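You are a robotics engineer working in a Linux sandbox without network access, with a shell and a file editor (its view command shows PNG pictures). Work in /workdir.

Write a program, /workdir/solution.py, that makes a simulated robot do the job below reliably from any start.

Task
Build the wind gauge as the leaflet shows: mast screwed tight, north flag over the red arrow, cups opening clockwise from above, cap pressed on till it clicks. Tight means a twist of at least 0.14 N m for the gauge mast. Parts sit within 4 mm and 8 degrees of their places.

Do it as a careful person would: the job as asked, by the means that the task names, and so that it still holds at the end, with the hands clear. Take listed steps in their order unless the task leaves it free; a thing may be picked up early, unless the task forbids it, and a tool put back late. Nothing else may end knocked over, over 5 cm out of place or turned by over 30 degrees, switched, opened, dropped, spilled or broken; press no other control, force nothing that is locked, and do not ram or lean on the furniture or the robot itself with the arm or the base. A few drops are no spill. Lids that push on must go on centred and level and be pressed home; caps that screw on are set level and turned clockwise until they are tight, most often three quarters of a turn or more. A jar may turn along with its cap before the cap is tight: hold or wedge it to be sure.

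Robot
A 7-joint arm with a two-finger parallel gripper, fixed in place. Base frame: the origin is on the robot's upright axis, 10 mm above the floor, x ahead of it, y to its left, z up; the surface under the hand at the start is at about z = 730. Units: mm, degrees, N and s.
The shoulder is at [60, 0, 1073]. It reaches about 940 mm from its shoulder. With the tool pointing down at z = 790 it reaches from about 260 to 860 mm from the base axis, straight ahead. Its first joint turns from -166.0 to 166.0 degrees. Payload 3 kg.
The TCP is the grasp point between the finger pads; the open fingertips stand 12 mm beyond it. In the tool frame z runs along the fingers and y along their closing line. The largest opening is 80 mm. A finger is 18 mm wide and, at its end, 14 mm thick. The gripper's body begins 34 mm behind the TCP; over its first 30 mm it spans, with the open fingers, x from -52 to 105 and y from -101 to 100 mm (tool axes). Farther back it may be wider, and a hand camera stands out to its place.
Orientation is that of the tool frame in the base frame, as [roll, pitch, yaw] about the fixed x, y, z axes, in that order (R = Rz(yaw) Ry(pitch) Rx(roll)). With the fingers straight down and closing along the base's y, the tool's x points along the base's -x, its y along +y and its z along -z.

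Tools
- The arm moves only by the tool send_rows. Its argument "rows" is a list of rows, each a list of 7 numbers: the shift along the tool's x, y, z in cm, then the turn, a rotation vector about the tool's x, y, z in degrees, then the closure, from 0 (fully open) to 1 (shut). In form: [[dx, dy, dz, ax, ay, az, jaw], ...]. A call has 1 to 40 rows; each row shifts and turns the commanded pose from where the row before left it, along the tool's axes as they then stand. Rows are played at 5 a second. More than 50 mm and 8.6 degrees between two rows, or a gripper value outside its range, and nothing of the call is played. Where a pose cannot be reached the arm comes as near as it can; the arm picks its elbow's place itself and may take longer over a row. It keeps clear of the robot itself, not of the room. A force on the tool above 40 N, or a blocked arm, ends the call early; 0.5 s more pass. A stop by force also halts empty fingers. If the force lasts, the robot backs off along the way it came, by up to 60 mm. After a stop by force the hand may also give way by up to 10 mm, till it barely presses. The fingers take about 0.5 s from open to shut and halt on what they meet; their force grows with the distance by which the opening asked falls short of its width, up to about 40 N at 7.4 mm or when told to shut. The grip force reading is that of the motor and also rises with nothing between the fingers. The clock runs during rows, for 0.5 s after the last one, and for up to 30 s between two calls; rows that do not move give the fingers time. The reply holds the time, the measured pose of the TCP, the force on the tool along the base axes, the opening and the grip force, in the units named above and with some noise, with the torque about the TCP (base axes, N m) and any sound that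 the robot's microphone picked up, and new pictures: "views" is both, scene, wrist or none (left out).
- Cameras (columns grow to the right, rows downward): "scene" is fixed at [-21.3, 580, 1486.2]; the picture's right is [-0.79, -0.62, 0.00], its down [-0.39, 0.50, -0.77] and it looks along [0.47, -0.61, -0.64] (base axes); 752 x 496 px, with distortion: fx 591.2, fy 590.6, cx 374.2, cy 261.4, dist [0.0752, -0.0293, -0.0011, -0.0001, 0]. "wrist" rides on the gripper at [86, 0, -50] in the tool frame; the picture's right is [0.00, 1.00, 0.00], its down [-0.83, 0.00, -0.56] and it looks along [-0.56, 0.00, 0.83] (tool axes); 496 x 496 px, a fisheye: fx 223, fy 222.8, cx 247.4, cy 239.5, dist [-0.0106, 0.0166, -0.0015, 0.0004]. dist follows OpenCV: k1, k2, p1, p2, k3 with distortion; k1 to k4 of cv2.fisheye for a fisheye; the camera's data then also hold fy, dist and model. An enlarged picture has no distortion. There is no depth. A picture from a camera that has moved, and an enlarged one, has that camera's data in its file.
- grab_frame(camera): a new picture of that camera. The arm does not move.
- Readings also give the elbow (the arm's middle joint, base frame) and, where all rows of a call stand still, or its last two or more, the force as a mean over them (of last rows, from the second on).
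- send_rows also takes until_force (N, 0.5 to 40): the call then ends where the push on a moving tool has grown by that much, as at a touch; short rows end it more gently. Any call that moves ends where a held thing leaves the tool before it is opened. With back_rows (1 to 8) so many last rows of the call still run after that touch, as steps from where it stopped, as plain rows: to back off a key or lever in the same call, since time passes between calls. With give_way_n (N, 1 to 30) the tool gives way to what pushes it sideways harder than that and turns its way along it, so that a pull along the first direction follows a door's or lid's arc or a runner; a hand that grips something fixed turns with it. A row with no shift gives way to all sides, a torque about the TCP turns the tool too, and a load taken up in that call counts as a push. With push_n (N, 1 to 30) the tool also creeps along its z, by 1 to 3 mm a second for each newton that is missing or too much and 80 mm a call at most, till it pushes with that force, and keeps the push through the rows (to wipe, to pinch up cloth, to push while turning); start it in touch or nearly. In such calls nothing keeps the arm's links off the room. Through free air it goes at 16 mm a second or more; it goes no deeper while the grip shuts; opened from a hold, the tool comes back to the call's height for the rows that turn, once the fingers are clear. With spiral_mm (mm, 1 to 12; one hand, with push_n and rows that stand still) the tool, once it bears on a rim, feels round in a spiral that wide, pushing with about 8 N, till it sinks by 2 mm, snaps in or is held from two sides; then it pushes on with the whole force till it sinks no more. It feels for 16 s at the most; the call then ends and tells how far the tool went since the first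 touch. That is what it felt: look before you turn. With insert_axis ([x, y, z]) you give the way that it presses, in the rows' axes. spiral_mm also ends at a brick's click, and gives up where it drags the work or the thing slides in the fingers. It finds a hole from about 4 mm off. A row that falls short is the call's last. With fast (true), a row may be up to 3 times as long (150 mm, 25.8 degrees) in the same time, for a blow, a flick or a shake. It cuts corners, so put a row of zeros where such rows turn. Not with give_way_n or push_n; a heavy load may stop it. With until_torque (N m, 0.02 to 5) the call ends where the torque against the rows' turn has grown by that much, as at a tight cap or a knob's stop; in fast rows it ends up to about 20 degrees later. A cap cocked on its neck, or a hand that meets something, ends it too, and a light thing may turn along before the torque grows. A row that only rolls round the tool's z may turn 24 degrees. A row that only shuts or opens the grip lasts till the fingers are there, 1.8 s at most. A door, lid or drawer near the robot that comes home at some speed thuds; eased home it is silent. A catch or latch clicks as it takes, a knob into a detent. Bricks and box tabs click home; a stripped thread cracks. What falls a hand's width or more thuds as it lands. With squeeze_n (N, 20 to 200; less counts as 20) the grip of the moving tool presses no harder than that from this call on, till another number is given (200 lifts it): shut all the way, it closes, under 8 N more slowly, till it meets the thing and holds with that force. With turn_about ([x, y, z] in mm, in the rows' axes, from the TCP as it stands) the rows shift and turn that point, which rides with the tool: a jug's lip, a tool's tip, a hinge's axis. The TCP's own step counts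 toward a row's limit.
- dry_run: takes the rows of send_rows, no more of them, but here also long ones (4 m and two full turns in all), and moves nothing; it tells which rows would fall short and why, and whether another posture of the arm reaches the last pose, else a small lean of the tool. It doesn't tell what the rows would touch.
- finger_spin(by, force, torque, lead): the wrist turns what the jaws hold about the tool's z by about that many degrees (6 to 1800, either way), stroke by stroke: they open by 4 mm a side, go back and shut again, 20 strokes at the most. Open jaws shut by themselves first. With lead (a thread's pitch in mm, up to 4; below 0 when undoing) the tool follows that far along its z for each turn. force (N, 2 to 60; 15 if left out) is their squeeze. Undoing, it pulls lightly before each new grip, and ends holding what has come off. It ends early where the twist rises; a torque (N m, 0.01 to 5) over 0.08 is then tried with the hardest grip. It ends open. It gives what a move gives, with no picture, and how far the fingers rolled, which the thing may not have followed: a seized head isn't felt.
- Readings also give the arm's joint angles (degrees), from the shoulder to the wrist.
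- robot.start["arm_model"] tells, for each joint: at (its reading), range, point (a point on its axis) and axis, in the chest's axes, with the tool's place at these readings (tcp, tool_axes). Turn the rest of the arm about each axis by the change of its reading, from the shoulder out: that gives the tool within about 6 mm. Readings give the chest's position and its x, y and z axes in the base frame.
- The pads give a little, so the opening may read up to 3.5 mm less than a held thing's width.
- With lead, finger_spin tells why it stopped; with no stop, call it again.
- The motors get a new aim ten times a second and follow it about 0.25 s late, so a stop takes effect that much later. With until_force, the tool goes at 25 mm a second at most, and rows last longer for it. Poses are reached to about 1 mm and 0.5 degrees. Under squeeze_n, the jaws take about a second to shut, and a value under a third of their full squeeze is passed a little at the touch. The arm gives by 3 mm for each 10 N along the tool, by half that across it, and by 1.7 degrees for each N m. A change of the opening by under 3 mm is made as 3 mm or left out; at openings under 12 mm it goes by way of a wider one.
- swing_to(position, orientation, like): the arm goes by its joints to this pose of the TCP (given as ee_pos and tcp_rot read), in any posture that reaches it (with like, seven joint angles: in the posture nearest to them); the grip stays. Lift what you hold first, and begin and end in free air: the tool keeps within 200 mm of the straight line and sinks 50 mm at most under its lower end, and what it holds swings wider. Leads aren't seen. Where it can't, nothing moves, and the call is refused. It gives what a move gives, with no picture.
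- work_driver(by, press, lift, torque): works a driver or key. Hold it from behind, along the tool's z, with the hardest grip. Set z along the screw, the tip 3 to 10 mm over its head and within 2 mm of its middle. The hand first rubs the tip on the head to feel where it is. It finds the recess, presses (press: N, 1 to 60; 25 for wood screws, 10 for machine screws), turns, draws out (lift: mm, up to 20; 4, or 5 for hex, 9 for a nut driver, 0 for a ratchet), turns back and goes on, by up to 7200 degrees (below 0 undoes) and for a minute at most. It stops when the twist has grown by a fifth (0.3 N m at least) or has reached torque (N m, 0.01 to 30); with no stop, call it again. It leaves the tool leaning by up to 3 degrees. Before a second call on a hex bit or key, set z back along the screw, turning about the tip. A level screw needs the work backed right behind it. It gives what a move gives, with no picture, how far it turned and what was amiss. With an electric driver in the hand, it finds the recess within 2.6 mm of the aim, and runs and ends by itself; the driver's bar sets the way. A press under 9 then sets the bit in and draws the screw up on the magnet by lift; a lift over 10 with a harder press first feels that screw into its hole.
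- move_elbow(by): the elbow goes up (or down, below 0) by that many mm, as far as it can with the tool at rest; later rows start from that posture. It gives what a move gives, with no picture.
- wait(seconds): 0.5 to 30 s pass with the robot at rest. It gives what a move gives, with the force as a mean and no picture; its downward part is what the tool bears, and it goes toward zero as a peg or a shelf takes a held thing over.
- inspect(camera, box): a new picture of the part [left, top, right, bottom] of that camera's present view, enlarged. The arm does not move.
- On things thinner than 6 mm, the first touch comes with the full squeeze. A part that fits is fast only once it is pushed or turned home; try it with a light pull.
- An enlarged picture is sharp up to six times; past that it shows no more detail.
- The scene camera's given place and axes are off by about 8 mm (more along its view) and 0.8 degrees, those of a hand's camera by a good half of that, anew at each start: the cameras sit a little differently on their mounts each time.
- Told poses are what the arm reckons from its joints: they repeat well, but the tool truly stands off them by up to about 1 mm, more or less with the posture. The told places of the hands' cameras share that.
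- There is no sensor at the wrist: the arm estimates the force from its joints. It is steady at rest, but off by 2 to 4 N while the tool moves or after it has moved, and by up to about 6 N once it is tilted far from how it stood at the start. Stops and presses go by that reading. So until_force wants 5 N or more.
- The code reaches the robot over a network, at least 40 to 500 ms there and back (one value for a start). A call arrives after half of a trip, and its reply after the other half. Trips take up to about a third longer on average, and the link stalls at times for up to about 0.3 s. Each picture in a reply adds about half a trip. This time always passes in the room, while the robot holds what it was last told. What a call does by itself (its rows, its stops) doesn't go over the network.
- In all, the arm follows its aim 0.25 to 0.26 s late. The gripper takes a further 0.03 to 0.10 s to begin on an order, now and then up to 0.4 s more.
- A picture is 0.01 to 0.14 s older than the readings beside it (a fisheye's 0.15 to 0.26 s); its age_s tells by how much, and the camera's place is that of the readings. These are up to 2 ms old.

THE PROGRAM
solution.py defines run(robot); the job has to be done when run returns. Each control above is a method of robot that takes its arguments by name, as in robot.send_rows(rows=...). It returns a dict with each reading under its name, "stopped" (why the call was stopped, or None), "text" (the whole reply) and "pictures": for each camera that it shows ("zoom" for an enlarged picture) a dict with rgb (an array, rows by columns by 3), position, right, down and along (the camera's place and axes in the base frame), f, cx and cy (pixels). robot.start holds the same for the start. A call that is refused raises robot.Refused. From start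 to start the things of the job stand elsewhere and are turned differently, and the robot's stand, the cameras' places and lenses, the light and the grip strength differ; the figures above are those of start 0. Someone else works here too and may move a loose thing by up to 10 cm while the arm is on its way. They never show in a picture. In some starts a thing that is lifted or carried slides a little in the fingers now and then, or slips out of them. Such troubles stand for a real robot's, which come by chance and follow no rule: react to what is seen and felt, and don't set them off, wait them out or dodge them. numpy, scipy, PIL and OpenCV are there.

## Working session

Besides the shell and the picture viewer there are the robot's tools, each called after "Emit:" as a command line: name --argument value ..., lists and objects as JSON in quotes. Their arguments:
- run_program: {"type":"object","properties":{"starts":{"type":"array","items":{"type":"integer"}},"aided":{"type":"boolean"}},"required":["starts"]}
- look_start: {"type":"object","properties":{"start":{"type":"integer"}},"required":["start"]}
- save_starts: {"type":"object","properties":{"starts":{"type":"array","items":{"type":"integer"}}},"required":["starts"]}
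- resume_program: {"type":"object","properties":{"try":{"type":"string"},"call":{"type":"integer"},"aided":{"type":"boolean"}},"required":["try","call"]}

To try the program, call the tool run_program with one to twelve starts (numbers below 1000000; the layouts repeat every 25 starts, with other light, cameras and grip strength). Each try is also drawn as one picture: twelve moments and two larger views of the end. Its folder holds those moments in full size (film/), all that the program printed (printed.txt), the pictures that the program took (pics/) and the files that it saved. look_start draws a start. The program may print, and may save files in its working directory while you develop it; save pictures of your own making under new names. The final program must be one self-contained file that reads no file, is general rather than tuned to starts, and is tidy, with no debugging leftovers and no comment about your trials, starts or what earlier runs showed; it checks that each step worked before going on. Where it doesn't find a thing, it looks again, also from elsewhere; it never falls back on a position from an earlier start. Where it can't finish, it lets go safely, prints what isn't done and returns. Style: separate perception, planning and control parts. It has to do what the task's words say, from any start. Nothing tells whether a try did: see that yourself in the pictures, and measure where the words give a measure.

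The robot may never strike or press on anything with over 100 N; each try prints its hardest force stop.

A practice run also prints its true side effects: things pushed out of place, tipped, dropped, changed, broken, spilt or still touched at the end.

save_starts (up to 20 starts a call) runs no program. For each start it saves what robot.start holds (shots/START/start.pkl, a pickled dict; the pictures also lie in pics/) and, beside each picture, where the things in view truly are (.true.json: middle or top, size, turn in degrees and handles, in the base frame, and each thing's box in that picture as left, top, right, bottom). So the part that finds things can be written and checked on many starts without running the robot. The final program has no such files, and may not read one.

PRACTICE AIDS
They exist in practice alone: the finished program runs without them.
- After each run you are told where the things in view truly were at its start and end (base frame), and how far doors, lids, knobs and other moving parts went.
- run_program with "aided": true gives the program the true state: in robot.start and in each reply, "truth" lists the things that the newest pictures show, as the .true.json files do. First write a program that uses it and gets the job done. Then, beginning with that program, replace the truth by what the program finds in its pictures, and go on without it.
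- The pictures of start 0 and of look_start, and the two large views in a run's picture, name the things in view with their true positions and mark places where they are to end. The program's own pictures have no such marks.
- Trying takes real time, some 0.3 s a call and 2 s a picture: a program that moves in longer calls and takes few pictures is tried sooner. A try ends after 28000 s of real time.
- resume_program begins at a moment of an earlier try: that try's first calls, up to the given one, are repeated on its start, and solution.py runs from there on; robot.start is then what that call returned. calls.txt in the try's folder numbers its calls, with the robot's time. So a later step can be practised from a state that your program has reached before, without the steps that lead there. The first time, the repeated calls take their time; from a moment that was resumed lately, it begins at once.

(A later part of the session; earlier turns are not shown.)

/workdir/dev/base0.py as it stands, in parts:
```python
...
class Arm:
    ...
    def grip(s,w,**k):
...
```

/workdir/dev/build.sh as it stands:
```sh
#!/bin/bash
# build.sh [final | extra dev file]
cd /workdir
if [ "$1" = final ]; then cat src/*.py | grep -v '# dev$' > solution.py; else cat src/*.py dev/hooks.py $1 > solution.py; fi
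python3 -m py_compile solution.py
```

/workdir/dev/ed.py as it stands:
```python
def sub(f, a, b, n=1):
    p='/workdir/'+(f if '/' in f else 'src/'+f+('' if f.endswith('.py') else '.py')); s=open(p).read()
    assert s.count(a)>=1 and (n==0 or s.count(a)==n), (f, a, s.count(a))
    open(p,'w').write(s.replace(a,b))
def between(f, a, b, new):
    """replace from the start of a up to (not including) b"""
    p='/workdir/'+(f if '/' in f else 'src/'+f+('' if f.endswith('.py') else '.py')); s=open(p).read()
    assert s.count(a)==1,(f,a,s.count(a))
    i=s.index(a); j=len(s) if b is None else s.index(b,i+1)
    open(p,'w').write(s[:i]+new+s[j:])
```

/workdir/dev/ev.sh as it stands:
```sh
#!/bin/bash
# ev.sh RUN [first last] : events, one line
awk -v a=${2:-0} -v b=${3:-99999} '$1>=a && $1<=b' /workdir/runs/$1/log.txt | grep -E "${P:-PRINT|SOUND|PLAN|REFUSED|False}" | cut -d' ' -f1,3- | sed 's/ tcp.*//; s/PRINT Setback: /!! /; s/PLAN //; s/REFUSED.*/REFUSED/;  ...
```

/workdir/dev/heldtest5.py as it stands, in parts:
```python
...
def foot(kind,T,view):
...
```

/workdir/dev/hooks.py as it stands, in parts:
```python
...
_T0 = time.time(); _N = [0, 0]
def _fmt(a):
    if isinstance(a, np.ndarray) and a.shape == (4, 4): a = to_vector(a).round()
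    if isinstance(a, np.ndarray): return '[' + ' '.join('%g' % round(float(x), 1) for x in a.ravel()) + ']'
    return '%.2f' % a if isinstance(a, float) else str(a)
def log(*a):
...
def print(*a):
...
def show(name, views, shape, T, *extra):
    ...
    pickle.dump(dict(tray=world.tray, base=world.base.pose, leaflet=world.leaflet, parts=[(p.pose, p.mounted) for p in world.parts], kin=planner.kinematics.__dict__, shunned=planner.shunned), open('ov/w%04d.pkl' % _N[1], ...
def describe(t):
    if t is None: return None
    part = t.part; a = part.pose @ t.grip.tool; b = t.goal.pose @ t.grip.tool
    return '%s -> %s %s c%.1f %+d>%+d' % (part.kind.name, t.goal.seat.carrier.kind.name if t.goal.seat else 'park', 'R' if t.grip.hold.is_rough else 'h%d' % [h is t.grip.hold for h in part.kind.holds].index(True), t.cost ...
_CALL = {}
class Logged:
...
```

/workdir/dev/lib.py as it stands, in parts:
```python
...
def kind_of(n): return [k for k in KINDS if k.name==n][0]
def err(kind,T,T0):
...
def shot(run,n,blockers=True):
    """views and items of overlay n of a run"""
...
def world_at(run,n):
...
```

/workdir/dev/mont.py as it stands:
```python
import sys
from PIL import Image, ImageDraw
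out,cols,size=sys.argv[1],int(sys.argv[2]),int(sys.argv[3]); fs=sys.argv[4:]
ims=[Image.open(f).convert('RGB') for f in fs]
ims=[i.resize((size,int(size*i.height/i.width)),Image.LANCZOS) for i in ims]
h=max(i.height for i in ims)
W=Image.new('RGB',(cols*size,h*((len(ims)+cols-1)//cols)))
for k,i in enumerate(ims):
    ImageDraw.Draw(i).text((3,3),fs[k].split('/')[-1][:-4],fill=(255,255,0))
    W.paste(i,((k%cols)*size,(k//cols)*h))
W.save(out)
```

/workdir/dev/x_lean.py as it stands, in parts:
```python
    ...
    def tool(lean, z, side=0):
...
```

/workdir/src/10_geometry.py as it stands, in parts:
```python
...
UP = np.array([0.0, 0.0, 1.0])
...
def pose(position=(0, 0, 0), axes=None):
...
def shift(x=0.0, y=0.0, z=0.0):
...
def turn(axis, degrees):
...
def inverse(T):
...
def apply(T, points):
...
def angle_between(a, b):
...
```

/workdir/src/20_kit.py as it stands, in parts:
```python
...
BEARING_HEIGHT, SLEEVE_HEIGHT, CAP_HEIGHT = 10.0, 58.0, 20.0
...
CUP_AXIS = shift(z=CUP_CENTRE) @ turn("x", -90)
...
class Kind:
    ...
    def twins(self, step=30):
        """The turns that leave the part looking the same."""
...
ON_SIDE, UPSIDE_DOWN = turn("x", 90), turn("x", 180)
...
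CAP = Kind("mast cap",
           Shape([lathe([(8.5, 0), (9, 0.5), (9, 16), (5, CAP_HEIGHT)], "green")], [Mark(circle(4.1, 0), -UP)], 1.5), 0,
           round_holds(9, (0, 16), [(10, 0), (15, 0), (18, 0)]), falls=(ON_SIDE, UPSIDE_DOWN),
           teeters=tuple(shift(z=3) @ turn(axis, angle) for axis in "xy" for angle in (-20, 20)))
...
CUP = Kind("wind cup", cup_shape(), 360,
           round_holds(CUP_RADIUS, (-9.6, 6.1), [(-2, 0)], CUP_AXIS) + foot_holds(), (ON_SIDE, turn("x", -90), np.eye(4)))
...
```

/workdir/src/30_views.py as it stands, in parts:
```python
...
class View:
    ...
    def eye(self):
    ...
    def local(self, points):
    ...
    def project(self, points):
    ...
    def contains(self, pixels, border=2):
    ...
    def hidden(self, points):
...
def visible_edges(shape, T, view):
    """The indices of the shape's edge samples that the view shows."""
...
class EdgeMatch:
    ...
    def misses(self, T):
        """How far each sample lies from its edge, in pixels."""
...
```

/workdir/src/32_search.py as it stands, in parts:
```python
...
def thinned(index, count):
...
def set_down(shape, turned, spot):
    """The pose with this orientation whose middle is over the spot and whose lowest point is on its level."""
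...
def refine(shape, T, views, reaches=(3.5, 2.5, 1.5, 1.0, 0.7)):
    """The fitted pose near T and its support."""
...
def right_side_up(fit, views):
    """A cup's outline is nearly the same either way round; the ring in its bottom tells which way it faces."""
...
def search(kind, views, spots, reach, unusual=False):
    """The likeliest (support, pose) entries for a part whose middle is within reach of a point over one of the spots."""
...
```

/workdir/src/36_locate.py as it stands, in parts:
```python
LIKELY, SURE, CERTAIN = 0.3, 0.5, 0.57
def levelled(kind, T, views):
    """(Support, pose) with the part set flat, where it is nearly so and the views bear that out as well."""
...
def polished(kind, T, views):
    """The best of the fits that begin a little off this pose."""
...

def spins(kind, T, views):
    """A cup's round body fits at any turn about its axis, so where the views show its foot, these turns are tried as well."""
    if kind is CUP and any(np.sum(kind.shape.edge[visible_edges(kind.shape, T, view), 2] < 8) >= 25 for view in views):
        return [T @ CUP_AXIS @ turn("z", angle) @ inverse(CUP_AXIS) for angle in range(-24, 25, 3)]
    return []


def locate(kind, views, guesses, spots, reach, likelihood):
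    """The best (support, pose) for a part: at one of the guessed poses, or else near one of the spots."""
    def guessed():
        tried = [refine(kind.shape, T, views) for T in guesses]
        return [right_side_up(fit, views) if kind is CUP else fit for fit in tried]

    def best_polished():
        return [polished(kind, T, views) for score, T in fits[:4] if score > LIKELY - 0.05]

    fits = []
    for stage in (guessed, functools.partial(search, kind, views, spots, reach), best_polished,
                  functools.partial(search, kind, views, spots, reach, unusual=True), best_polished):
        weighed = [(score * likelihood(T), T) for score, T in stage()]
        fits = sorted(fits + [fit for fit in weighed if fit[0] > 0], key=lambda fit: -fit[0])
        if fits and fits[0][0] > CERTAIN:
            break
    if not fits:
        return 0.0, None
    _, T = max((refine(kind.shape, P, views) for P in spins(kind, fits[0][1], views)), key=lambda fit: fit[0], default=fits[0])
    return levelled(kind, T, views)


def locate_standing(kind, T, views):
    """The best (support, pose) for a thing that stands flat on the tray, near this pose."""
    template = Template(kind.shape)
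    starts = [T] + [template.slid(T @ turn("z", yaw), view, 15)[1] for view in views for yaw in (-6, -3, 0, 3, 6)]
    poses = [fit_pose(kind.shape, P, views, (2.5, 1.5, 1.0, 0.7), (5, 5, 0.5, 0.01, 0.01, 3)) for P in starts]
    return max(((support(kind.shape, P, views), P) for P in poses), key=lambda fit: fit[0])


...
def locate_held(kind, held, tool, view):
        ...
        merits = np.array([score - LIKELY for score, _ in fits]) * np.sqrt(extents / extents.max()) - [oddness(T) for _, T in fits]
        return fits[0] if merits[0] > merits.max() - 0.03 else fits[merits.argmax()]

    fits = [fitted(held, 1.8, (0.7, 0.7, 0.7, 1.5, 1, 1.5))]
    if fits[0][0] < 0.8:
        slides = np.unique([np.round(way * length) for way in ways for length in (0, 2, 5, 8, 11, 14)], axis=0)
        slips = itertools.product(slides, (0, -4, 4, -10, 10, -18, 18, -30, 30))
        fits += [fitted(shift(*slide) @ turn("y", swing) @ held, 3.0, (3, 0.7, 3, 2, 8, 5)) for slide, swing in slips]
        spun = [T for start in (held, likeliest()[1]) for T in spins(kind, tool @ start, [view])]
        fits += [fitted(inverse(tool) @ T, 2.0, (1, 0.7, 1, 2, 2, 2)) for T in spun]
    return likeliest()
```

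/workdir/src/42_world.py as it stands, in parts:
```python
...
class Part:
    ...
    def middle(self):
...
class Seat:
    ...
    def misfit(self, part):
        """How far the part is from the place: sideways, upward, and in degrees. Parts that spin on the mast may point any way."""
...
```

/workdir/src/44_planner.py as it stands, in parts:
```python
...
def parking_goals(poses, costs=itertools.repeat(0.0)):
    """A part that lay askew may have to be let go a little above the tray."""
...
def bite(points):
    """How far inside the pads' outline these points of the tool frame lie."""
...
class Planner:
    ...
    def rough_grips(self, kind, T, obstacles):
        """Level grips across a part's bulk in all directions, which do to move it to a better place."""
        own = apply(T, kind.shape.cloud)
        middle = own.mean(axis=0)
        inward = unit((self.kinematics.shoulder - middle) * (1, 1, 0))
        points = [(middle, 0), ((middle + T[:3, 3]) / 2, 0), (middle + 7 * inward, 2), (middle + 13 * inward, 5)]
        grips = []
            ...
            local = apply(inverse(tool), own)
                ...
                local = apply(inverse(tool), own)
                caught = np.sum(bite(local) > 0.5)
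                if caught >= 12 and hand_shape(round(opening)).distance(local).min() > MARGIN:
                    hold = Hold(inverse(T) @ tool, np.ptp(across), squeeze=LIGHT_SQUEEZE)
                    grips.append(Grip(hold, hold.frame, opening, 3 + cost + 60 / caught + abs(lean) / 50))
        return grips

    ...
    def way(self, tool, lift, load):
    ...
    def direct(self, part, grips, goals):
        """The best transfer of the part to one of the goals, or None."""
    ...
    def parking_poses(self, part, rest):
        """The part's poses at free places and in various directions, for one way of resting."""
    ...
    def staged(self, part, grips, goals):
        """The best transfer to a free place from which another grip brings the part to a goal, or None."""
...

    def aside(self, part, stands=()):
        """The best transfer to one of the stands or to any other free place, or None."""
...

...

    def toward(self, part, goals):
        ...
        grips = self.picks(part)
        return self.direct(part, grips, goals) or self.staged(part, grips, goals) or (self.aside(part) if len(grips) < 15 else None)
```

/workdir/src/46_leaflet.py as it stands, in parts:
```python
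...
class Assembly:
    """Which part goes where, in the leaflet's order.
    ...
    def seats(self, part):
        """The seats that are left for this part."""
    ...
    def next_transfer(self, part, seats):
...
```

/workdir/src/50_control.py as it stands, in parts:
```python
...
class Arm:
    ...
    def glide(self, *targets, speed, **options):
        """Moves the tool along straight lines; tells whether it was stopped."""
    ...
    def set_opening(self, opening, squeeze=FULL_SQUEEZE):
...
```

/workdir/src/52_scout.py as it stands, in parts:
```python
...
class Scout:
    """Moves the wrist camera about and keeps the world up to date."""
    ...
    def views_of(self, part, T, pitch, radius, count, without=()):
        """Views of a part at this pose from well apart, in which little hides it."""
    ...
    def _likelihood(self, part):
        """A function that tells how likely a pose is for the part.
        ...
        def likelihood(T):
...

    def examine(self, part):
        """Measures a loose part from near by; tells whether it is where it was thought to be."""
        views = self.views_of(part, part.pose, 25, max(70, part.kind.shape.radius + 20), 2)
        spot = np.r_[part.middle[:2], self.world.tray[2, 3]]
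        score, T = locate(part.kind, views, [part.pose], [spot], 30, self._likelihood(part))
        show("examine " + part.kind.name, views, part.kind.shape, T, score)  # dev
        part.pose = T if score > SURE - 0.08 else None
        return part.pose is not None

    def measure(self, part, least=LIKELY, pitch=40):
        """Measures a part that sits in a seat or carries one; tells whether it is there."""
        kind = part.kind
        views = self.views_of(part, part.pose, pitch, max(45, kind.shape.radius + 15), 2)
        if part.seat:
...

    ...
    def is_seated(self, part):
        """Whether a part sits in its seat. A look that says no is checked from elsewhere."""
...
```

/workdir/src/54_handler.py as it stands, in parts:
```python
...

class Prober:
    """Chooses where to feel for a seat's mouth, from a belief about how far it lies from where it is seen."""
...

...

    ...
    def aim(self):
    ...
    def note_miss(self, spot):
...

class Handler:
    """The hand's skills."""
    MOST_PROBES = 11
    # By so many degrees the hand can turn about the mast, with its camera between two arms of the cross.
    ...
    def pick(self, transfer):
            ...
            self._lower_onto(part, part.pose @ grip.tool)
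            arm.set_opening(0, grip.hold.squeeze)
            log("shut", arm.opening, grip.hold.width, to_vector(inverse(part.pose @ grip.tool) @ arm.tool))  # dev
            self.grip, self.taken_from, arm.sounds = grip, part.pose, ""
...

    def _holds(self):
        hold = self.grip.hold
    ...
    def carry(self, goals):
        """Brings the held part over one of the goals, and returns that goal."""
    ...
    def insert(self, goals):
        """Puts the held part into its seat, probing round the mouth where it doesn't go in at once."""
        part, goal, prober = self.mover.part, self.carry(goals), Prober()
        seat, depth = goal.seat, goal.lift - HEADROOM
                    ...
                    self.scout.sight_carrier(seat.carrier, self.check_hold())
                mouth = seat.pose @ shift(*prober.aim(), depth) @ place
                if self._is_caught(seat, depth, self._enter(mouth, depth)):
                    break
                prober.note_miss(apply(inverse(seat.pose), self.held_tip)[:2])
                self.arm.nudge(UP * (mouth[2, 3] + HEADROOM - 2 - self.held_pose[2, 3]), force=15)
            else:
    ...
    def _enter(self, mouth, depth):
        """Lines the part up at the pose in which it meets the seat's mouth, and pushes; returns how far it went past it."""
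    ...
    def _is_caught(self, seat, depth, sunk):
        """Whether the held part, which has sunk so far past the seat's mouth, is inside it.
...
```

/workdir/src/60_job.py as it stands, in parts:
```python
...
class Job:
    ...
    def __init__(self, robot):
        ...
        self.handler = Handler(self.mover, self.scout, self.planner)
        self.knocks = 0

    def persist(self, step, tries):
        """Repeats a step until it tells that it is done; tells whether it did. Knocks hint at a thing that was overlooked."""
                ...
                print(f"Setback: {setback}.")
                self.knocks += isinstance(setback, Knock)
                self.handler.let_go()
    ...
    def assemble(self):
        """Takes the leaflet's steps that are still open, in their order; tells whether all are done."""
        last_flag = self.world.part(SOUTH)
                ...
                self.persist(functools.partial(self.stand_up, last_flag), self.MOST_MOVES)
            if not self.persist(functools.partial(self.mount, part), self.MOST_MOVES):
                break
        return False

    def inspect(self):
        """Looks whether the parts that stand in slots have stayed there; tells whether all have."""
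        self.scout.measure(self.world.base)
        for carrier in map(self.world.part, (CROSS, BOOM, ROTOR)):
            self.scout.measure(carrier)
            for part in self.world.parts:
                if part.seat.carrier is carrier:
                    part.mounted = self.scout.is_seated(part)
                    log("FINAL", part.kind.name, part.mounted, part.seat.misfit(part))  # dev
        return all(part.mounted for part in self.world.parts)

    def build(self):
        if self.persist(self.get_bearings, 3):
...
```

```bash
cd /workdir && cat > /tmp/e.py <<'EOF'
exec(open('/workdir/dev/ed.py').read())
between('54_handler','class Prober:','class Handler:','''def next_probe(misses):
    """Where to feel for a seat's mouth, counted from where it is seen, after these (spot, depth sunk) misses.

    A miss that sank deeper than others has stuck on the chamfer, so the mouth is next to it.
    """
    offsets = np.array(list(itertools.product(np.linspace(-4.5, 4.5, 31), repeat=2)))

    def chances(spots):
        return np.clip(1.8 - cdist(spots, offsets), 0, 0.9)

    belief = (2 + np.sum(offsets ** 2, axis=1)) ** -2
    for spot, sunk in misses:
        chance = chances([spot])[0]
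        belief *= 1 - chance
        if sunk > min(other for _, other in misses) + 1.2:
            belief *= 0.1 + (chance > 0)
    return offsets[np.argmax(chances(offsets) @ belief)]


''')
sub('54_handler','MOST_PROBES = 11','MOST_PROBES = 13')
sub('54_handler','part, goal, prober = self.mover.part, self.carry(goals), Prober()','part, goal, misses = self.mover.part, self.carry(goals), []')
sub('54_handler','shift(*prober.aim(), depth)','shift(*next_probe(misses), depth)')
sub('54_handler','''                if self._is_caught(seat, depth, self._enter(mouth, depth)):
                    break
                prober.note_miss(apply(inverse(seat.pose), self.held_tip)[:2])
''','''                sunk = self._enter(mouth, depth)
                if self._is_caught(seat, depth, sunk):
                    break
                misses.append((apply(inverse(seat.pose), self.held_tip)[:2], sunk))
''')
sub('54_handler','''            arm.set_opening(0, grip.hold.squeeze)
            log("shut"''','''            self._shut_on(grip.hold)
            log("shut"''')
sub('54_handler','''    def _holds(self):''','''    def _shut_on(self, hold):
        """Shuts the jaws. In a rough hold a fingertip may ride up the part, so they go in steps and the hand gives way."""
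        arm = self.arm
        for opening in np.arange(arm.opening - 4, 12, -4) if hold.is_rough else ():
            arm.set_opening(opening, hold.squeeze)
            log("step", opening, arm.opening, arm.force)  # dev
            if arm.force[2] > 9:
                arm.glide(shift(z=0.2 * arm.force[2]) @ arm.tool, speed=20)
            elif arm.opening > opening + 2:
                break
        arm.set_opening(0, hold.squeeze)

    def _holds(self):''')
sub('44_planner','''                caught = np.sum(bite(local) > 0.5)
''','''                caught = np.sum(bite(local) > 0.5)
                slack = np.ptp(across) - np.ptp(np.r_[local[bite(local) > 3, 1], 0])
''')
sub('44_planner','3 + cost + 60 / caught + abs(lean) / 50','3 + cost + 60 / caught + slack / 10 + abs(lean) / 50')
sub('44_planner','''    def aside(self, part, stands=()):''','''    def tipped(self, part, grips):
        """The best transfer that lays an upturned part on its side, from where it can be set upright; or None."""
        if part.pose[2, 2] > -0.9 or part.kind.period:
            return None
        leaning = [grip for grip in grips if 35 < angle_between(grip.tool[:3, 2], UP) < 55]
        poses = [T @ twin for T in self.parking_poses(part, ON_SIDE)[:36] for twin in part.kind.twins()]
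        return self.direct(part, thinned(np.array(leaning), 9), parking_goals(poses))

    def aside(self, part, stands=()):''')
sub('44_planner','''        return self.direct(part, grips, goals) or self.staged(part, grips, goals) or (self.aside(part) if len(grips) < 15 else None)''','''        return (self.direct(part, grips, goals) or self.staged(part, grips, goals) or self.tipped(part, grips)
                or (self.aside(part) if len(grips) < 15 else None))''')
between('60_job','    def inspect(self):','    def build(self):','''    def inspect(self):
        """Looks whether the parts that were mounted in slots have stayed there; tells whether all have."""
        slotted = [part for part in self.assembly.steps if part.mounted and part.kind.has_tenon]
        self.scout.measure(self.world.base)
        for carrier, parts in itertools.groupby(slotted, key=lambda part: part.seat.carrier):
            self.scout.measure(carrier)
            for part in parts:
                part.mounted = self.scout.is_seated(part)
                log("FINAL", part.kind.name, part.mounted, part.seat.misfit(part))  # dev
        return all(part.mounted for part in slotted)

''')
sub('60_job','''            if not self.persist(functools.partial(self.mount, part), self.MOST_MOVES):
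                break
''','''            setbacks = self.setbacks
            if not self.persist(functools.partial(self.mount, part), self.MOST_MOVES):
                break
            if self.setbacks > setbacks:
                self.persist(self.inspect, 1)
''')
sub('60_job','''        self.knocks = 0

''','''        self.setbacks = self.knocks = 0

''')
sub('60_job','''                self.knocks += isinstance''','''                self.setbacks += 1
                self.knocks += isinstance''')
sub('60_job','''"""Takes the leaflet's steps that are still open, in their order; tells whether all are done."""''','''"""Takes the leaflet's open steps in their order; tells whether all are done. A mishap may undo an earlier step."""''')
EOF
python3 /tmp/e.py; sed -n 175,222p src/32_search.py; sed -n 239,262p src/32_search.py; grep -h "examine mast cap" runs/02[3-6]_*/log.txt | wc -l; grep "examine mast cap" runs/026_start34/log.txt
```

```text
    return shift(spot[0] - middle[0], spot[1] - middle[1], spot[2] - (shape.corners @ turned[2, :3]).min()) @ turned


def showing(views, point, border=2):
    """The views that show the point, those that show it best first."""
    def merit(view):
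        return view.pixels_per_mm(point) * (1.2 - np.abs(view.project(point) / view.size * 2 - 1).max())

    return sorted((view for view in views if view.contains(view.project(point), border)), key=merit, reverse=True)


def distinct(scored, shape, count, at_one_place):
    """The best of (score, pose, ...) entries, leaving out those that are much like better ones."""
    kept, middles = [], []
    for entry in sorted(scored, key=lambda e: -e[0]):
        T = entry[1] @ shift(*shape.middle)
        gaps = np.reshape([gap(T, other) for other in middles], (-1, 2))
        if not np.any(np.all(gaps < (7, 25), axis=1)) and np.sum(gaps[:, 0] < 35) < at_one_place:
            kept.append(entry)
            middles.append(T)
            if len(kept) == count:
                break
    return kept


def refine(shape, T, views, reaches=(3.5, 2.5, 1.5, 1.0, 0.7)):
    """The fitted pose near T and its support."""
    views = showing(views, apply(T, shape.middle))[:3]
    T = fit_pose(shape, T, views, reaches, (20, 20, 5, 6, 6, 30))
    return support(shape, T, views), T


def ring_evidence(T, views):
    """How clearly the views show the ring in a cup's bottom where this pose puts it."""
    radii, angles = np.meshgrid(np.arange(17.0, 23.5, 0.3), np.radians(np.arange(0, 360, 6)))
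    ring = np.stack([radii * np.cos(angles), np.full_like(radii, 10.6), CUP_CENTRE + radii * np.sin(angles)], axis=-1)
    offsets = [(x, 0, z) for x, z in itertools.product(np.linspace(-1.2, 1.2, 5), repeat=2)]

    def roundness(view, offset):
        slopes = np.diff(sample(view.tone, view.project(apply(T, ring + offset))).mean(axis=2), axis=1)
        return np.linalg.norm(np.mean(slopes / (np.linalg.norm(slopes, axis=1, keepdims=True) + 4), axis=0))

    facing = [view for view in views if abs(unit(view.eye - T[:3, 3]) @ T[:3, 1]) > 0.55]
    return sum(max(roundness(view, offset) for offset in offsets) for view in facing) / max(len(facing), 1)


def right_side_up(fit, views):
    """A cup's outline is nearly the same either way round; the ring in its bottom tells which way it faces."""
def search(kind, views, spots, reach, unusual=False):
    """The likeliest (support, pose) entries for a part whose middle is within reach of a point over one of the spots."""
    template = Template(kind.shape)
    turns = resting_turns(kind, unusual)
    guesses = []
    for spot in spots:
        for view in showing(views, spot, -30)[:1]:
            if template.may_show(view, spot, reach):
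                guesses += [(*template.slid(set_down(kind.shape, turned, spot), view, reach), view) for turned in turns]
    fits = []
    for _, T, view in distinct(guesses, kind.shape, *((8, 6) if len(spots) == 1 else (14, 3))):
        near = showing(views, apply(T, kind.shape.middle))
        starts = [T] + [template.at_best_height(P, view, near) for P in (T, template.slid(T, view, 12)[1])]
        fit = max((refine(kind.shape, P, views) for P in starts), key=lambda entry: entry[0])
        disambiguate = {CUP: right_side_up, BASE: arrow_north}.get(kind)
        fits.append(disambiguate(fit, views) if disambiguate and fit[0] > 0.3 else fit)
    return sorted(fits, key=lambda fit: -fit[0])


def red_spots(view, level):
    """Where on this level the view shows patches of red."""
    _, _, stats, centres = cv2.connectedComponentsWithStats((view.paints[RED] > 0.6).astype(np.uint8))
    largest = 1 + np.argsort(-stats[1:, cv2.CC_STAT_AREA])[:15]
    return view.on_level(centres[largest], level)
46
1640 3947 #275 examine mast cap 0.92
1670 3983 #279 examine mast cap 0.00
1682 3993 #281 examine mast cap 0.65
1692 4010 #283 examine mast cap 0.73
1702 4026 #285 examine mast cap 0.71
1712 4043 #287 examine mast cap 0.64
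1819 4235 #313 examine mast cap 0.56
1923 4430 #339 examine mast cap 0.61
2026 4620 #365 examine mast cap 0.68
2129 4811 #391 examine mast cap 0.67
2148 4840 #394 examine mast cap 0.00
2157 4848 #396 examine mast cap 0.67
2166 4870 #398 examine mast cap 0.75
2175 4886 #400 examine mast cap 0.69
2184 4900 #402 examine mast cap 0.76
2193 4914 #404 examine mast cap 0.69
2202 4928 #406 examine mast cap 0.76
2211 4942 #408 examine mast cap 0.71
```

```bash
cd /workdir && cat > /tmp/e.py <<'EOF'
exec(open('/workdir/dev/ed.py').read())
between('36_locate','def spins(','def locate(','''def lookalikes(kind, T, views):
    """Other poses with much the same outline: a cap upturned, or a cup turned about its axis where the views show its foot."""
    if kind is CAP:
        return [T @ shift(z=CAP_HEIGHT + rise) @ UPSIDE_DOWN for rise in (-2, 0, 2)]
    if kind is CUP and any(np.sum(kind.shape.edge[visible_edges(kind.shape, T, view), 2] < 8) >= 25 for view in views):
        return [T @ CUP_AXIS @ turn("z", angle) @ inverse(CUP_AXIS) for angle in range(-24, 25, 3)]
    return []


''')
sub('36_locate','''    _, T = max((refine(kind.shape, P, views) for P in spins(kind, fits[0][1], views)), key=lambda fit: fit[0], default=fits[0])
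    return levelled(kind, T, views)''','''    fits = [fits[0]] + [refine(kind.shape, T, views) for T in lookalikes(kind, fits[0][1], views)]
    return levelled(kind, max(fits, key=lambda fit: fit[0])[1], views)''')
sub('36_locate','for T in spins(kind, tool @ start, [view])]','for T in lookalikes(kind, tool @ start, [view])]')
sub('36_locate','def locate(kind, views, guesses, spots, reach, likelihood):','def locate(kind, views, guesses, spots, reach, likelihood, enough=CERTAIN):')
sub('36_locate','if fits and fits[0][0] > CERTAIN:','if fits and fits[0][0] > enough:')
EOF
python3 /tmp/e.py; cat > dev/examtest.py <<'EOF'
exec(open('/workdir/dev/lib.py').read())
from multiprocessing import Pool
import re
def one(c):
    run,call,n,name,old=c;views,items=shot(run,n)
    if not items: return None
    kind=kind_of(name);T=items[0][1];W=world_at(run,call)[0]
    for p in W.parts: p.pose=None
    sc=Scout.__new__(Scout);sc.world=W;sc.mistaken=[]
    t=time.time();spot=np.r_[apply(T,kind.shape.middle)[:2],W.tray[2,3]]
    s,P=locate(kind,views,[T],[spot],30,sc._likelihood(W.part(kind)),0.8)
    return run,n,name,old,s,err(kind,P,T) if P is not None else (99,99),time.time()-t,T[2,2],P[2,2] if P is not None else 0
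cs=[]
for r in sys.argv[2:]:
    for d in sorted(glob.glob(f'/workdir/runs/{r}_start*')):
        for l in open(d+'/log.txt'):
            m=re.match(r'(\d+) \d+ #(\d+) examine (.*) ([\d.]+)$',l.strip())
            if m and re.search(sys.argv[1],m[3]) and 0.3<float(m[4])<(0.8 if 'cap' not in m[3] else 2): cs.append((os.path.basename(d),int(m[1]),int(m[2]),m[3],float(m[4])))
res=[r for r in Pool(2).map(one,cs,1) if r]
for run,n,name,old,s,e,t,a,b in res:
    if e[0]>1 or e[1]>3: print(run,n,name,old,'%.2f'%s,np.round(e,1),'%.0fs'%t,'%.1f %.1f'%(a,b))
print(len(res),np.mean([r[6] for r in res]))
EOF
time python3 dev/examtest.py . 025 026
```

```text
multiprocessing.pool.RemoteTraceback: 
"""
Traceback (most recent call last):
  File "/workdir/dev/examtest.py", line 7, in one
    kind=kind_of(name);T=items[0][1];W=world_at(run,call)[0]
                                       ~~~~~~~~^^^^^^^^^^
  File "<string>", line 68, in world_at
IndexError: list index out of range
"""

The above exception was the direct cause of the following exception:

Traceback (most recent call last):
  File "/workdir/dev/examtest.py", line 19, in <module>
    res=[r for r in Pool(2).map(one,cs,1) if r]
                    ~~~~~~~~~~~^^^^^^^^^^
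IndexError: list index out of range

real	9m12.879s
user	17m47.878s
sys	0m4.817s
```

```bash
cd /workdir && sed -i 's/W=world_at(run,call)\[0\]/W=world_at(run,max(call,300))[0]/' dev/examtest.py && time python3 dev/examtest.py . 026
```

```text
026_start33 4 wind cup 0.75 0.76 [  3.8 180. ] 4s 0.0 0.0
026_start33 24 south flag 0.79 0.85 [1.1 0.1] 1s -0.2 -0.2
026_start33 141 wind cup 0.74 0.83 [15.5 80. ] 2s -0.0 -0.0
026_start34 80 east flag 0.7 0.75 [1.4 0.1] 3s -0.2 -0.2
026_start34 189 vane boom 0.74 0.74 [  3.9 180. ] 3s 1.0 -1.0
026_start34 287 mast cap 0.64 0.72 [  3.5 180. ] 2s 1.0 -1.0
026_start34 313 mast cap 0.56 0.73 [  3. 180.] 2s 1.0 -1.0
026_start34 339 mast cap 0.61 0.74 [  4. 180.] 2s 1.0 -1.0
026_start34 365 mast cap 0.68 0.74 [  3.6 180. ] 2s 1.0 -1.0
026_start34 391 mast cap 0.67 0.75 [  3.4 180. ] 1s 1.0 -1.0
026_start38 59 west flag 0.75 0.86 [1.9 0.7] 3s -0.2 -0.2
026_start38 341 vane pointer 0.32 0.47 [46.8 31.4] 5s 1.0 1.0
026_start38 343 vane pointer 0.42 0.47 [ 35.8 143.6] 4s 1.0 1.0
026_start38 350 vane pointer 0.46 0.48 [13.9  7.1] 3s 0.6 0.6
026_start38 352 vane pointer 0.4 0.39 [ 41.4 103.1] 4s 0.9 1.0
026_start38 354 vane pointer 0.6 0.57 [5.4 0.2] 4s -0.1 -0.1
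026_start38 358 vane pointer 0.39 0.31 [ 42.5 177.8] 3s 0.9 0.9
026_start39 49 north flag 0.66 0.82 [0.6 4.4] 0s -0.1 -0.1
026_start42 6 wind cup 0.51 0.70 [15.6 89.7] 8s 0.0 -0.0
026_start42 167 wind cup 0.45 0.60 [ 17.1 101. ] 7s -0.0 -0.0
026_start46 5 north flag 0.63 0.73 [1.9 0.4] 3s -0.2 -0.2
125 4.3965201053619385
real	4m39.025s
user	9m4.638s
sys	0m0.812s
```

```bash
cd /workdir && python3 dev/mont.py pics/a.png 4 330 runs/026_start33/ov/141_?.jpg runs/026_start42/ov/006_?.jpg runs/026_start42/ov/167_?.jpg runs/026_start33/ov/004_?.jpg; grep -A12 "#141 " runs/026_start33/log.txt | cut -c1-120; grep -A12 "#167 " runs/026_start42/log.txt | cut -c1-120
```

```text
937 2493 #141 examine wind cup 0.74
941 2547 stock wind cup 0.66 [364 485 740 -29 106 -114]
941 2547 #142 stock
941 2547 PRINT Setback: the hand has no way to take the wind cup.
947 2572 #143 examine wind cup 0.46
950 2605 stock wind cup 0.63 [382 490 737 -1 127 -127]
950 2605 #144 stock
950 2605 PRINT Setback: the hand has no way to take the wind cup.
956 2616 #145 examine wind cup 0.90
959 2645 stock wind cup 0.86 [420 462 745 -61 -81 81]
959 2645 #146 stock
959 2645 PRINT Setback: the hand has no way to take the wind cup.
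965 2658 #147 examine wind cup 0.28
1112 3188 #167 examine wind cup 0.45
1112 3189 PLAN wind cup -> holder h6 c9.9 +55>-35 tcp[0 10.5 40.5]
1118 3200 #168 measure holder 0.92 [0.2 -0.6 0.4 0 -0 -0]
1123 3206 #169 hover wind cup 0.38 [0.2 -0 -0.2 0 0.1 0]
1124 3209 PRINT Setback: the fingers met something above the wind cup.
1131 3224 #170 examine wind cup 0.64
1131 3231 PLAN wind cup -> park h7 c6.6 +40>+40 tcp[-0.5 6.6 36.1]
1136 3242 #171 hover wind cup 0.51 [-0.6 -0 0.3 -0 0.4 0]
1139 3252 shut 55.70 58.00 [0.3 -1 -0.1 0.1 -0 0]
1142 3260 #172 held wind cup 0.60 [-0 0 0.1 -0 0 0] 55.70
1157 3286 #173 examine wind cup 0.61
1157 3287 PLAN wind cup -> three-armed rotor h9 c3.7 +55>-52 tcp[1.7 9.5 39.7]
1163 3294 #174 measure three-armed rotor 0.90 [-0.2 0.2 0.7 0.1 -0.1 0]
```

View /workdir/pics/a.png

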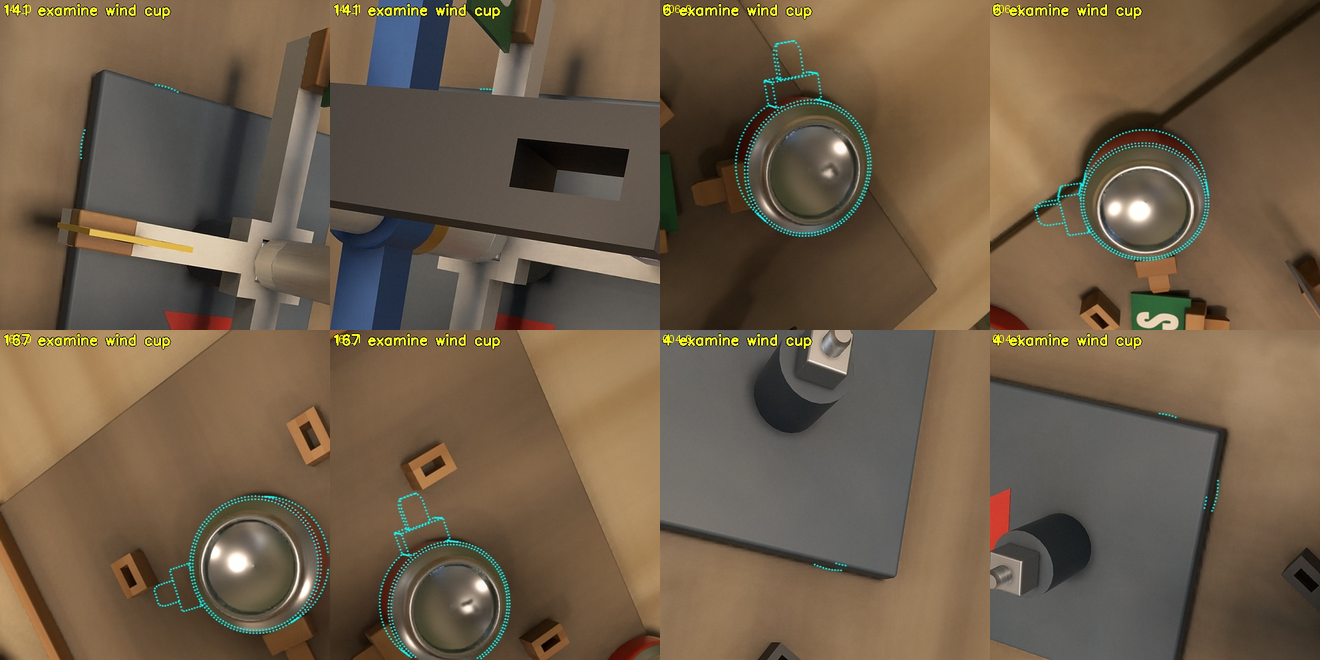

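```bash
cd /workdir && sed -n 60,110p src/32_search.py; grep -n "def support" -A22 src/*.py | cut -d- -f3- | head -40
```

```text
        self.maps = np.pad((np.array(layers) * 255).astype(np.uint8), ((0, 0), (self.BORDER,) * 2, (self.BORDER,) * 2),
                           constant_values=self.UNSEEN)

    def steps(self, pixels):
        return min(int(np.ceil(pixels / self.step)), self.BORDER - 40)

    def erase(self, outline):
        """Forgets what lies within these pixels' hull: it is accounted for."""
        hull = cv2.convexHull(np.floor((outline + 0.5) / self.step).astype(np.int32) + self.BORDER)
        mask = cv2.fillConvexPoly(np.zeros(self.maps.shape[1:], np.uint8), hull, 1)
        self.maps[:, cv2.dilate(mask, None) > 0] = self.UNSEEN

    def scores(self, layers, pixels, steps):
        """The mean clue under these samples, for every shift of up to so many steps."""
        if len(layers) == 0:
            return np.full((2 * steps + 1,) * 2, 0.5)
        windows = np.lib.stride_tricks.sliding_window_view(self.maps, (2 * steps + 1,) * 2, axis=(1, 2))
        corners = np.floor((pixels + 0.5) / self.step).astype(int) + self.BORDER - steps
        x, y = np.clip(corners, 0, np.array(windows.shape[2:0:-1]) - 1).T
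        return windows[layers, y, x].sum(axis=0, dtype=np.uint16) / (255.0 * len(layers))


def thinned(index, count):
    return index if len(index) <= count else index[np.linspace(0, len(index) - 1, count).astype(int)]


class Template:
    """A shape's samples, for coarse scoring."""

    def __init__(self, shape):
        self.shape = shape
        paints = paint_numbers(shape)
        self.painted = thinned(np.flatnonzero(paints >= 0), 200)
        self.paints = paints

    def may_show(self, view, spot, reach):
        """Whether the view has edges and the shape's main paint near the spot."""
        clues = view.clues(spot)
        x, y = (view.project(spot + 10 * UP) / clues.step).astype(int) + clues.BORDER
        steps = clues.steps((reach + 10) * view.pixels_per_mm(spot))
        window = clues.maps[:, y - steps:y + steps + 1, x - steps:x + steps + 1]
        likely = window[:DIRECTIONS].max(axis=0) > 100
        if len(self.painted):
            likely &= window[DIRECTIONS + main_paint(self.paints)] > 100
        return likely.sum() >= 6

    def best_shift(self, T, view, steps):
        """The best score among shifts of the pose across the view, and that shift in pixels."""
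        shape = self.shape
        clues = view.clues(apply(T, shape.middle))
        sight = unit(apply(inverse(T), view.eye) - shape.middle)
src/32_search.py:151:def support(shape, T, views):
    """How well the views bear out the pose, from 0 to 1."""
    return edge_support(shape, T, views) * min(1.0, 0.2 + 1.25 * paint_support(shape, T, views))


def resting_turns(kind, unusual):
    """Orientations in which the part rests on a level top; unusual ones are those of a fallen or leaning part."""
    def all_round(rest, period, spacing):
        count = int(np.radians(period) * kind.shape.radius / spacing) + 1
        return [turn("z", yaw) @ rest for yaw in np.linspace(0, period, count, endpoint=False)]

    turns = []
    for rest in kind.falls if unusual else kind.rests:
        turns += all_round(rest, kind.period if abs(rest[2, 2]) > 0.99 else 360, 4.5)
    if unusual and kind.period:
        for rest, lean in itertools.product(kind.rests, (22, 45) if kind.shape.radius < 60 else (9,)):
            for way in np.arange(0, kind.period if rest[2, 2] > 0.99 else 360, 45):
                turns += all_round(turn("x", lean) @ turn("z", way) @ rest, 360, 6.5)
    return turns


def set_down(shape, turned, spot):
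    """The pose with this orientation whose middle is over the spot and whose lowest point is on its level."""
```

```bash
cd /workdir && cat > /tmp/e.py <<'EOF'
exec(open('/workdir/dev/ed.py').read())
between('36_locate','def lookalikes(','def locate_standing(','''def lookalikes(kind, T, views, most_spin):
    """Other poses with much the same outline: a cap upturned, or a cup spun about its axis where the views show its foot."""
    if kind is CAP:
        return [T @ shift(z=CAP_HEIGHT + rise) @ UPSIDE_DOWN for rise in (-2, 0, 2)]
    if kind is CUP and any(np.sum(kind.shape.edge[visible_edges(kind.shape, T, view), 2] < 8) >= 25 for view in views):
        return [T @ CUP_AXIS @ turn("z", angle) @ inverse(CUP_AXIS) for angle in range(-most_spin, most_spin + 1, 3)]
    return []


def exposure(shape, T, views):
    """The largest share of the shape that one of the views has a clear line to."""
    points = apply(T, thinned(shape.skin, 40))
    return max((np.mean(view.contains(view.project(points)) & ~view.hidden(points)) for view in views), default=0.0)


def locate(kind, views, guesses, spots, reach, likelihood, enough=CERTAIN):
    """The best (support, pose) for a part: at one of the guessed poses if its support is enough, or else near one of the spots."""
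    def guessed():
        tried = [refine(kind.shape, T, views) for T in guesses]
        return [right_side_up(fit, views) if kind is CUP else fit for fit in tried]

    def best_polished():
        return [polished(kind, T, views) for score, T in fits[:4] if score > LIKELY - 0.05]

    def ranked_with(found):
        weighed = [(score * likelihood(T) * min(1.0, 3 * exposure(kind.shape, T, views)), T) for score, T in found]
        return sorted(fits + [fit for fit in weighed if fit[0] > 0], key=lambda fit: -fit[0])

    fits = []
    searched = functools.partial(search, kind, views, spots, reach)
    for stage, wanted in ((guessed, enough), (searched, enough), (best_polished, CERTAIN),
                          (functools.partial(searched, unusual=True), enough), (best_polished, CERTAIN)):
        fits = ranked_with(stage())
        if fits and fits[0][0] > wanted:
            break
    if not fits or fits[0][0] < LIKELY / 2:
        return 0.0, None
    fits = ranked_with([refine(kind.shape, T, views) for T in lookalikes(kind, fits[0][1], views, 180)])
    return levelled(kind, fits[0][1], views)


''')
sub('36_locate','lookalikes(kind, tool @ start, [view])]','lookalikes(kind, tool @ start, [view], 24)]')
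sub('52_scout','[spot], 30, self._likelihood(part))','[spot], 30, self._likelihood(part), enough=0.8)')
between('52_scout','    def examine(self, part):','    def measure(self, part','''    def examine(self, part):
        """Measures a loose part from near by, again if it lay off the views' middle; tells whether it is there."""
        for _ in range(2):
            views = self.views_of(part, part.pose, 25, max(70, part.kind.shape.radius + 20), 2)
            spot = np.r_[part.middle[:2], self.world.tray[2, 3]]
            score, T = locate(part.kind, views, [part.pose], [spot], 30, self._likelihood(part), enough=0.8)
            show("examine " + part.kind.name, views, part.kind.shape, T, score)  # dev
            part.pose = T if score > SURE - 0.08 else None
            if part.pose is None or np.linalg.norm((part.middle - spot)[:2]) < 20:
                break
        return part.pose is not None

''')
EOF
python3 /tmp/e.py; time python3 dev/examtest.py 'cup|cap|boom' 026
```

```text
026_start33 4 wind cup 0.75 0.76 [  3.8 180. ] 4s 0.0 0.0
026_start33 141 wind cup 0.74 0.48 [ 21.7 163.4] 14s -0.0 0.3
026_start34 287 mast cap 0.64 0.72 [  3.5 180. ] 1s 1.0 -1.0
026_start34 313 mast cap 0.56 0.73 [  2.9 180. ] 1s 1.0 -1.0
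026_start34 339 mast cap 0.61 0.74 [  4. 180.] 1s 1.0 -1.0
026_start34 365 mast cap 0.68 0.74 [  3.6 180. ] 1s 1.0 -1.0
026_start34 391 mast cap 0.67 0.74 [  3.4 180. ] 1s 1.0 -1.0
026_start42 6 wind cup 0.51 0.70 [15.6 89.7] 9s 0.0 -0.0
026_start42 167 wind cup 0.45 0.60 [ 17.1 101. ] 8s -0.0 -0.0
84 5.52019141685395
real	3m55.042s
user	7m40.693s
sys	0m1.165s
```

```bash
cd /workdir && cat > /tmp/e.py <<'EOF'
exec(open('/workdir/dev/ed.py').read())
sub('36_locate','''        weighed = [(score * likelihood(T) * min(1.0, 3 * exposure(kind.shape, T, views)), T) for score, T in found]
''','''        weighed = [(score * likelihood(T), T) for score, T in found if exposure(kind.shape, T, views) > 0.35]
''')
sub('36_locate','if not fits or fits[0][0] < LIKELY / 2:','if not fits:')
EOF
python3 /tmp/e.py; cat > /tmp/t.py <<'EOF'
exec(open('/workdir/dev/lib.py').read())
import re
ex=[]
for d in sorted(glob.glob('/workdir/runs/02[56]_start*')):
    for l in open(d+'/log.txt'):
        m=re.match(r'(\d+) \d+ #(\d+) examine (.*) ([\d.]+)$',l.strip())
        if m and float(m[4])>.42:
            v,it=shot(os.path.basename(d),int(m[2]));ex.append((round(exposure(*it[0],v),2),d[-11:],m[2],m[3],m[4]))
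for e in sorted(ex)[:16]: print(*e)
EOF
python3 /tmp/t.py; dev/ev.sh 026_start33 | cut -c1-1500
```

```text
0.0 026_start33 4 wind cup 0.75
0.0 026_start38 345 vane pointer 0.81
0.02 026_start33 141 wind cup 0.74
0.12 026_start38 349 vane pointer 0.78
0.12 026_start38 354 vane pointer 0.60
0.18 026_start33 151 wind cup 0.97
0.22 026_start33 145 wind cup 0.90
0.22 026_start33 155 wind cup 0.95
0.22 026_start33 157 wind cup 0.81
0.25 026_start33 161 wind cup 0.87
0.35 026_start38 350 vane pointer 0.46
0.42 026_start33 143 wind cup 0.46
0.45 025_start33 7 wind cup 0.68
0.68 025_start25 18 gauge mast 0.82
0.68 025_start27 28 gauge mast 0.73
0.68 025_start28 17 gauge mast 0.81
49 cross -> base h1 c1.2 +0>+0;97 mast -> base h9 c1.2 +0>+0;207 south flag -> cross h0 c7.8 +39>-60;251 south flag -> holder h1 c0.8 -5>-5;297 north flag -> cross h0 c7.2 +40>-59;341 north flag -> cross h1 c0.8 -5>-4;391 west flag -> park h0 c5.4 +15>+0;416 west flag -> cross h0 c2.6 -20>+80;464 east flag -> cross h0 c2.9 +35>+35;519 south flag -> cross h1 c1.0 -5>-4;538 !! the hand met something on its way out.;547 south flag -> cross h1 c1.7 +40>+40;596 bearing -> mast h5 c3.1 +40>+39;611 !! the bearing has not come up with the hand.;621 bearing -> mast h10 c3.2 +40>+40;674 boom -> mast h1 c2.7 -15>-14;728 pointer -> boom h0 c0.9 +0>+0;780 tail -> boom h0 c0.7 +0>+5;833 sleeve -> mast h4 c1.3 +5>+5;885 rotor -> mast h1 c1.3 +0>+0;941 !! the hand has no way to take the cup.;1082 cup -> rotor h5 c1.6 +20>-70;1134 cup -> rotor h8 c2.4 +35>-59;1189 cup -> park h8 c2.9 +0>+0;1215 cup -> rotor h9 c1.6 +25>-72;1271 mast cap -> mast h4 c1.4 +5>+4;1319 SOUND ['heard: snap'];1424 PRINT The is built.;
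```

```bash
cd /workdir && sed -i 's/exposure(kind.shape, T, views) > 0.35/exposure(kind.shape, T, views) > 0.45/' src/36_locate.py && cat > /tmp/t.py <<'EOF'
exec(open('/workdir/dev/lib.py').read())
src=open('/workdir/dev/hooks.py').read();exec(src[src.index('def _fmt'):src.index('def log')]);exec(src[src.index('def describe'):src.index('_CALL = {}')])
W,K,R,P=world_at('026_start34',1712);A=Assembly(P);cap=W.part(CAP)
cap.pose=cap.pose@shift(z=20)@UPSIDE_DOWN;cap.pose=shift(z=W.tray[2,3]+20-cap.pose[2,3])@cap.pose
for i in range(4):
    t=time.time();tr=A.next_transfer(cap,A.seats(cap));print(describe(tr),time.time()-t,tr.goal.pose[2])
    if tr.goal.seat: break
    cap.pose=set_down(CAP.shape,pose(axes=tr.goal.pose[:3,:3]) if abs(tr.goal.pose[2,2])<.5 else np.eye(4),np.r_[tr.goal.pose[:2,3],W.tray[2,3]])
EOF
python3 /tmp/t.py; cat dev/surveytest.py | head -30
```

```text
mast cap -> park h6 c8.3 +45>-45 tcp[0 2.1 4.4] 7.849402904510498 [  0.     1.     0.   761.45]
mast cap -> park h6 c6.4 -19>+50 tcp[0 6.2 11] 5.25788426399231 [  0.     0.34   0.94 749.05]
mast cap -> gauge mast h8 c1.6 +0>+0 tcp[0 0 18] 2.736009359359741 [ -0.    -0.     1.   966.21]
exec(open('/workdir/dev/lib.py').read())
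from multiprocessing import Pool
def log(*a):
    if os.environ.get("V") and a[0]=="stock" and len(a)==4 and os.environ["V"] in a[1]: print(a[1],a[2],None if a[3] is None else to_vector(a[3]).round())
show_all=log
def f(run):
    s=int(run.split('start')[1]);W,K,R,P=world_at(run,0)
    n=[int(l.split('#')[1].split()[0]) for l in open(f'runs/{run}/log.txt') if '#' in l and 'stock' in l][0]
    V,_=shot(run,n);S=Scout.__new__(Scout);S.world=W;S.mistaken=[]
    E,B=recal(run);W.lay_out(B)
    for v in V:
        v.camera=v.told@E
        v.blockers=[b for b in v.blockers if not any(b[0] is k.shape for k in KINDS+[LEAFLET])]
    for p in W.parts:p.pose=None
    t=time.time();S._take_stock(W.parts,V,apply(W.tray, grid_of_spots(580,225)))
    bad=[]
    for p in W.parts:
        d=min(np.linalg.norm(p.middle-t_['centre']) for t_ in things(s)+[dict(name=p.kind.name,centre=(0,0,0))] if t_['name']==p.kind.name) if p.pose is not None else -1
        if not 0<=d<8 and not (p.kind is ROTOR and 0<d<35): bad.append((p.kind.name,round(d)))
    print(run,bad,'%.0fs'%(time.time()-t),flush=True)
Pool(2).map(f,sys.argv[1:],1)
```

```bash
cd /workdir && time python3 dev/surveytest.py $(cd runs; ls -d 026_start*)
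```

```text
026_start29 [] 81s
026_start30 [] 74s
026_start25 [] 224s
026_start31 [('compass cross', 14), ('vane boom', 14), ('gauge mast', 13), ('vane tail', 14), ('vane pointer', 14), ('wind cup', 14), ('wind cup', 13), ('wind cup', 14), ('north flag', 14), ('east flag', 13), ('south flag', 15), ('west flag', 14), ('spacer sleeve', 13), ('mast cap', 14), ('brass bearing', 15)] 76s
026_start33 [('compass cross', 9), ('vane boom', 9), ('vane pointer', 9), ('wind cup', 9), ('wind cup', 8), ('north flag', 8), ('east flag', 10), ('south flag', 10), ('west flag', 8), ('spacer sleeve', 9), ('mast cap', 9), ('brass bearing', 8)] 66s
026_start34 [('compass cross', 11), ('vane boom', 12), ('vane tail', 9), ('vane pointer', 9), ('wind cup', 8), ('wind cup', 9), ('north flag', 9), ('east flag', 10), ('south flag', 10), ('spacer sleeve', 10), ('mast cap', 10), ('brass bearing', 10)] 72s
026_start35 [('wind cup', 9)] 78s
026_start38 [('compass cross', 9), ('vane boom', 9), ('vane tail', 9), ('vane pointer', 11), ('wind cup', 9), ('wind cup', 11), ('wind cup', 10), ('north flag', 10), ('east flag', 10), ('south flag', 11), ('west flag', 9), ('spacer sleeve', 10), ('mast cap', 10), ('brass bearing', 9)] 74s
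026_start39 [('west flag', 24)] 118s
026_start42 [('compass cross', 12), ('vane boom', 13), ('gauge mast', 13), ('vane tail', 14), ('vane pointer', 14), ('wind cup', 14), ('wind cup', 28), ('wind cup', 14), ('north flag', 14), ('east flag', 12), ('south flag', 14), ('west flag', 14), ('spacer sleeve', 13), ('mast cap', 14), ('brass bearing', 14)] 174s
Still running in the background as job /tmp/bash_jobs.1000/97542d8851a6 (pid 11273).
```

```bash
cd /workdir && sleep 60; cat /tmp/bash_jobs.1000/97542d8851a6/stdout | tail -2 | cut -c1-200; dev/build.sh && python3 -c "import ast;ast.parse(open('solution.py').read())" && rm -rf old/src_027 && cp -r src old/src_027; python3 -m pyflakes solution.py 2>&1 | head; df -h /workdir | tail -1
```

```text
026_start42 [('compass cross', 12), ('vane boom', 13), ('gauge mast', 13), ('vane tail', 14), ('vane pointer', 14), ('wind cup', 14), ('wind cup', 28), ('wind cup', 14), ('north flag', 14), ('east fla
026_start46 [] 92s
python3.13: No module named pyflakes
/dev/vda        252G  7.7G   74G  10% /
```

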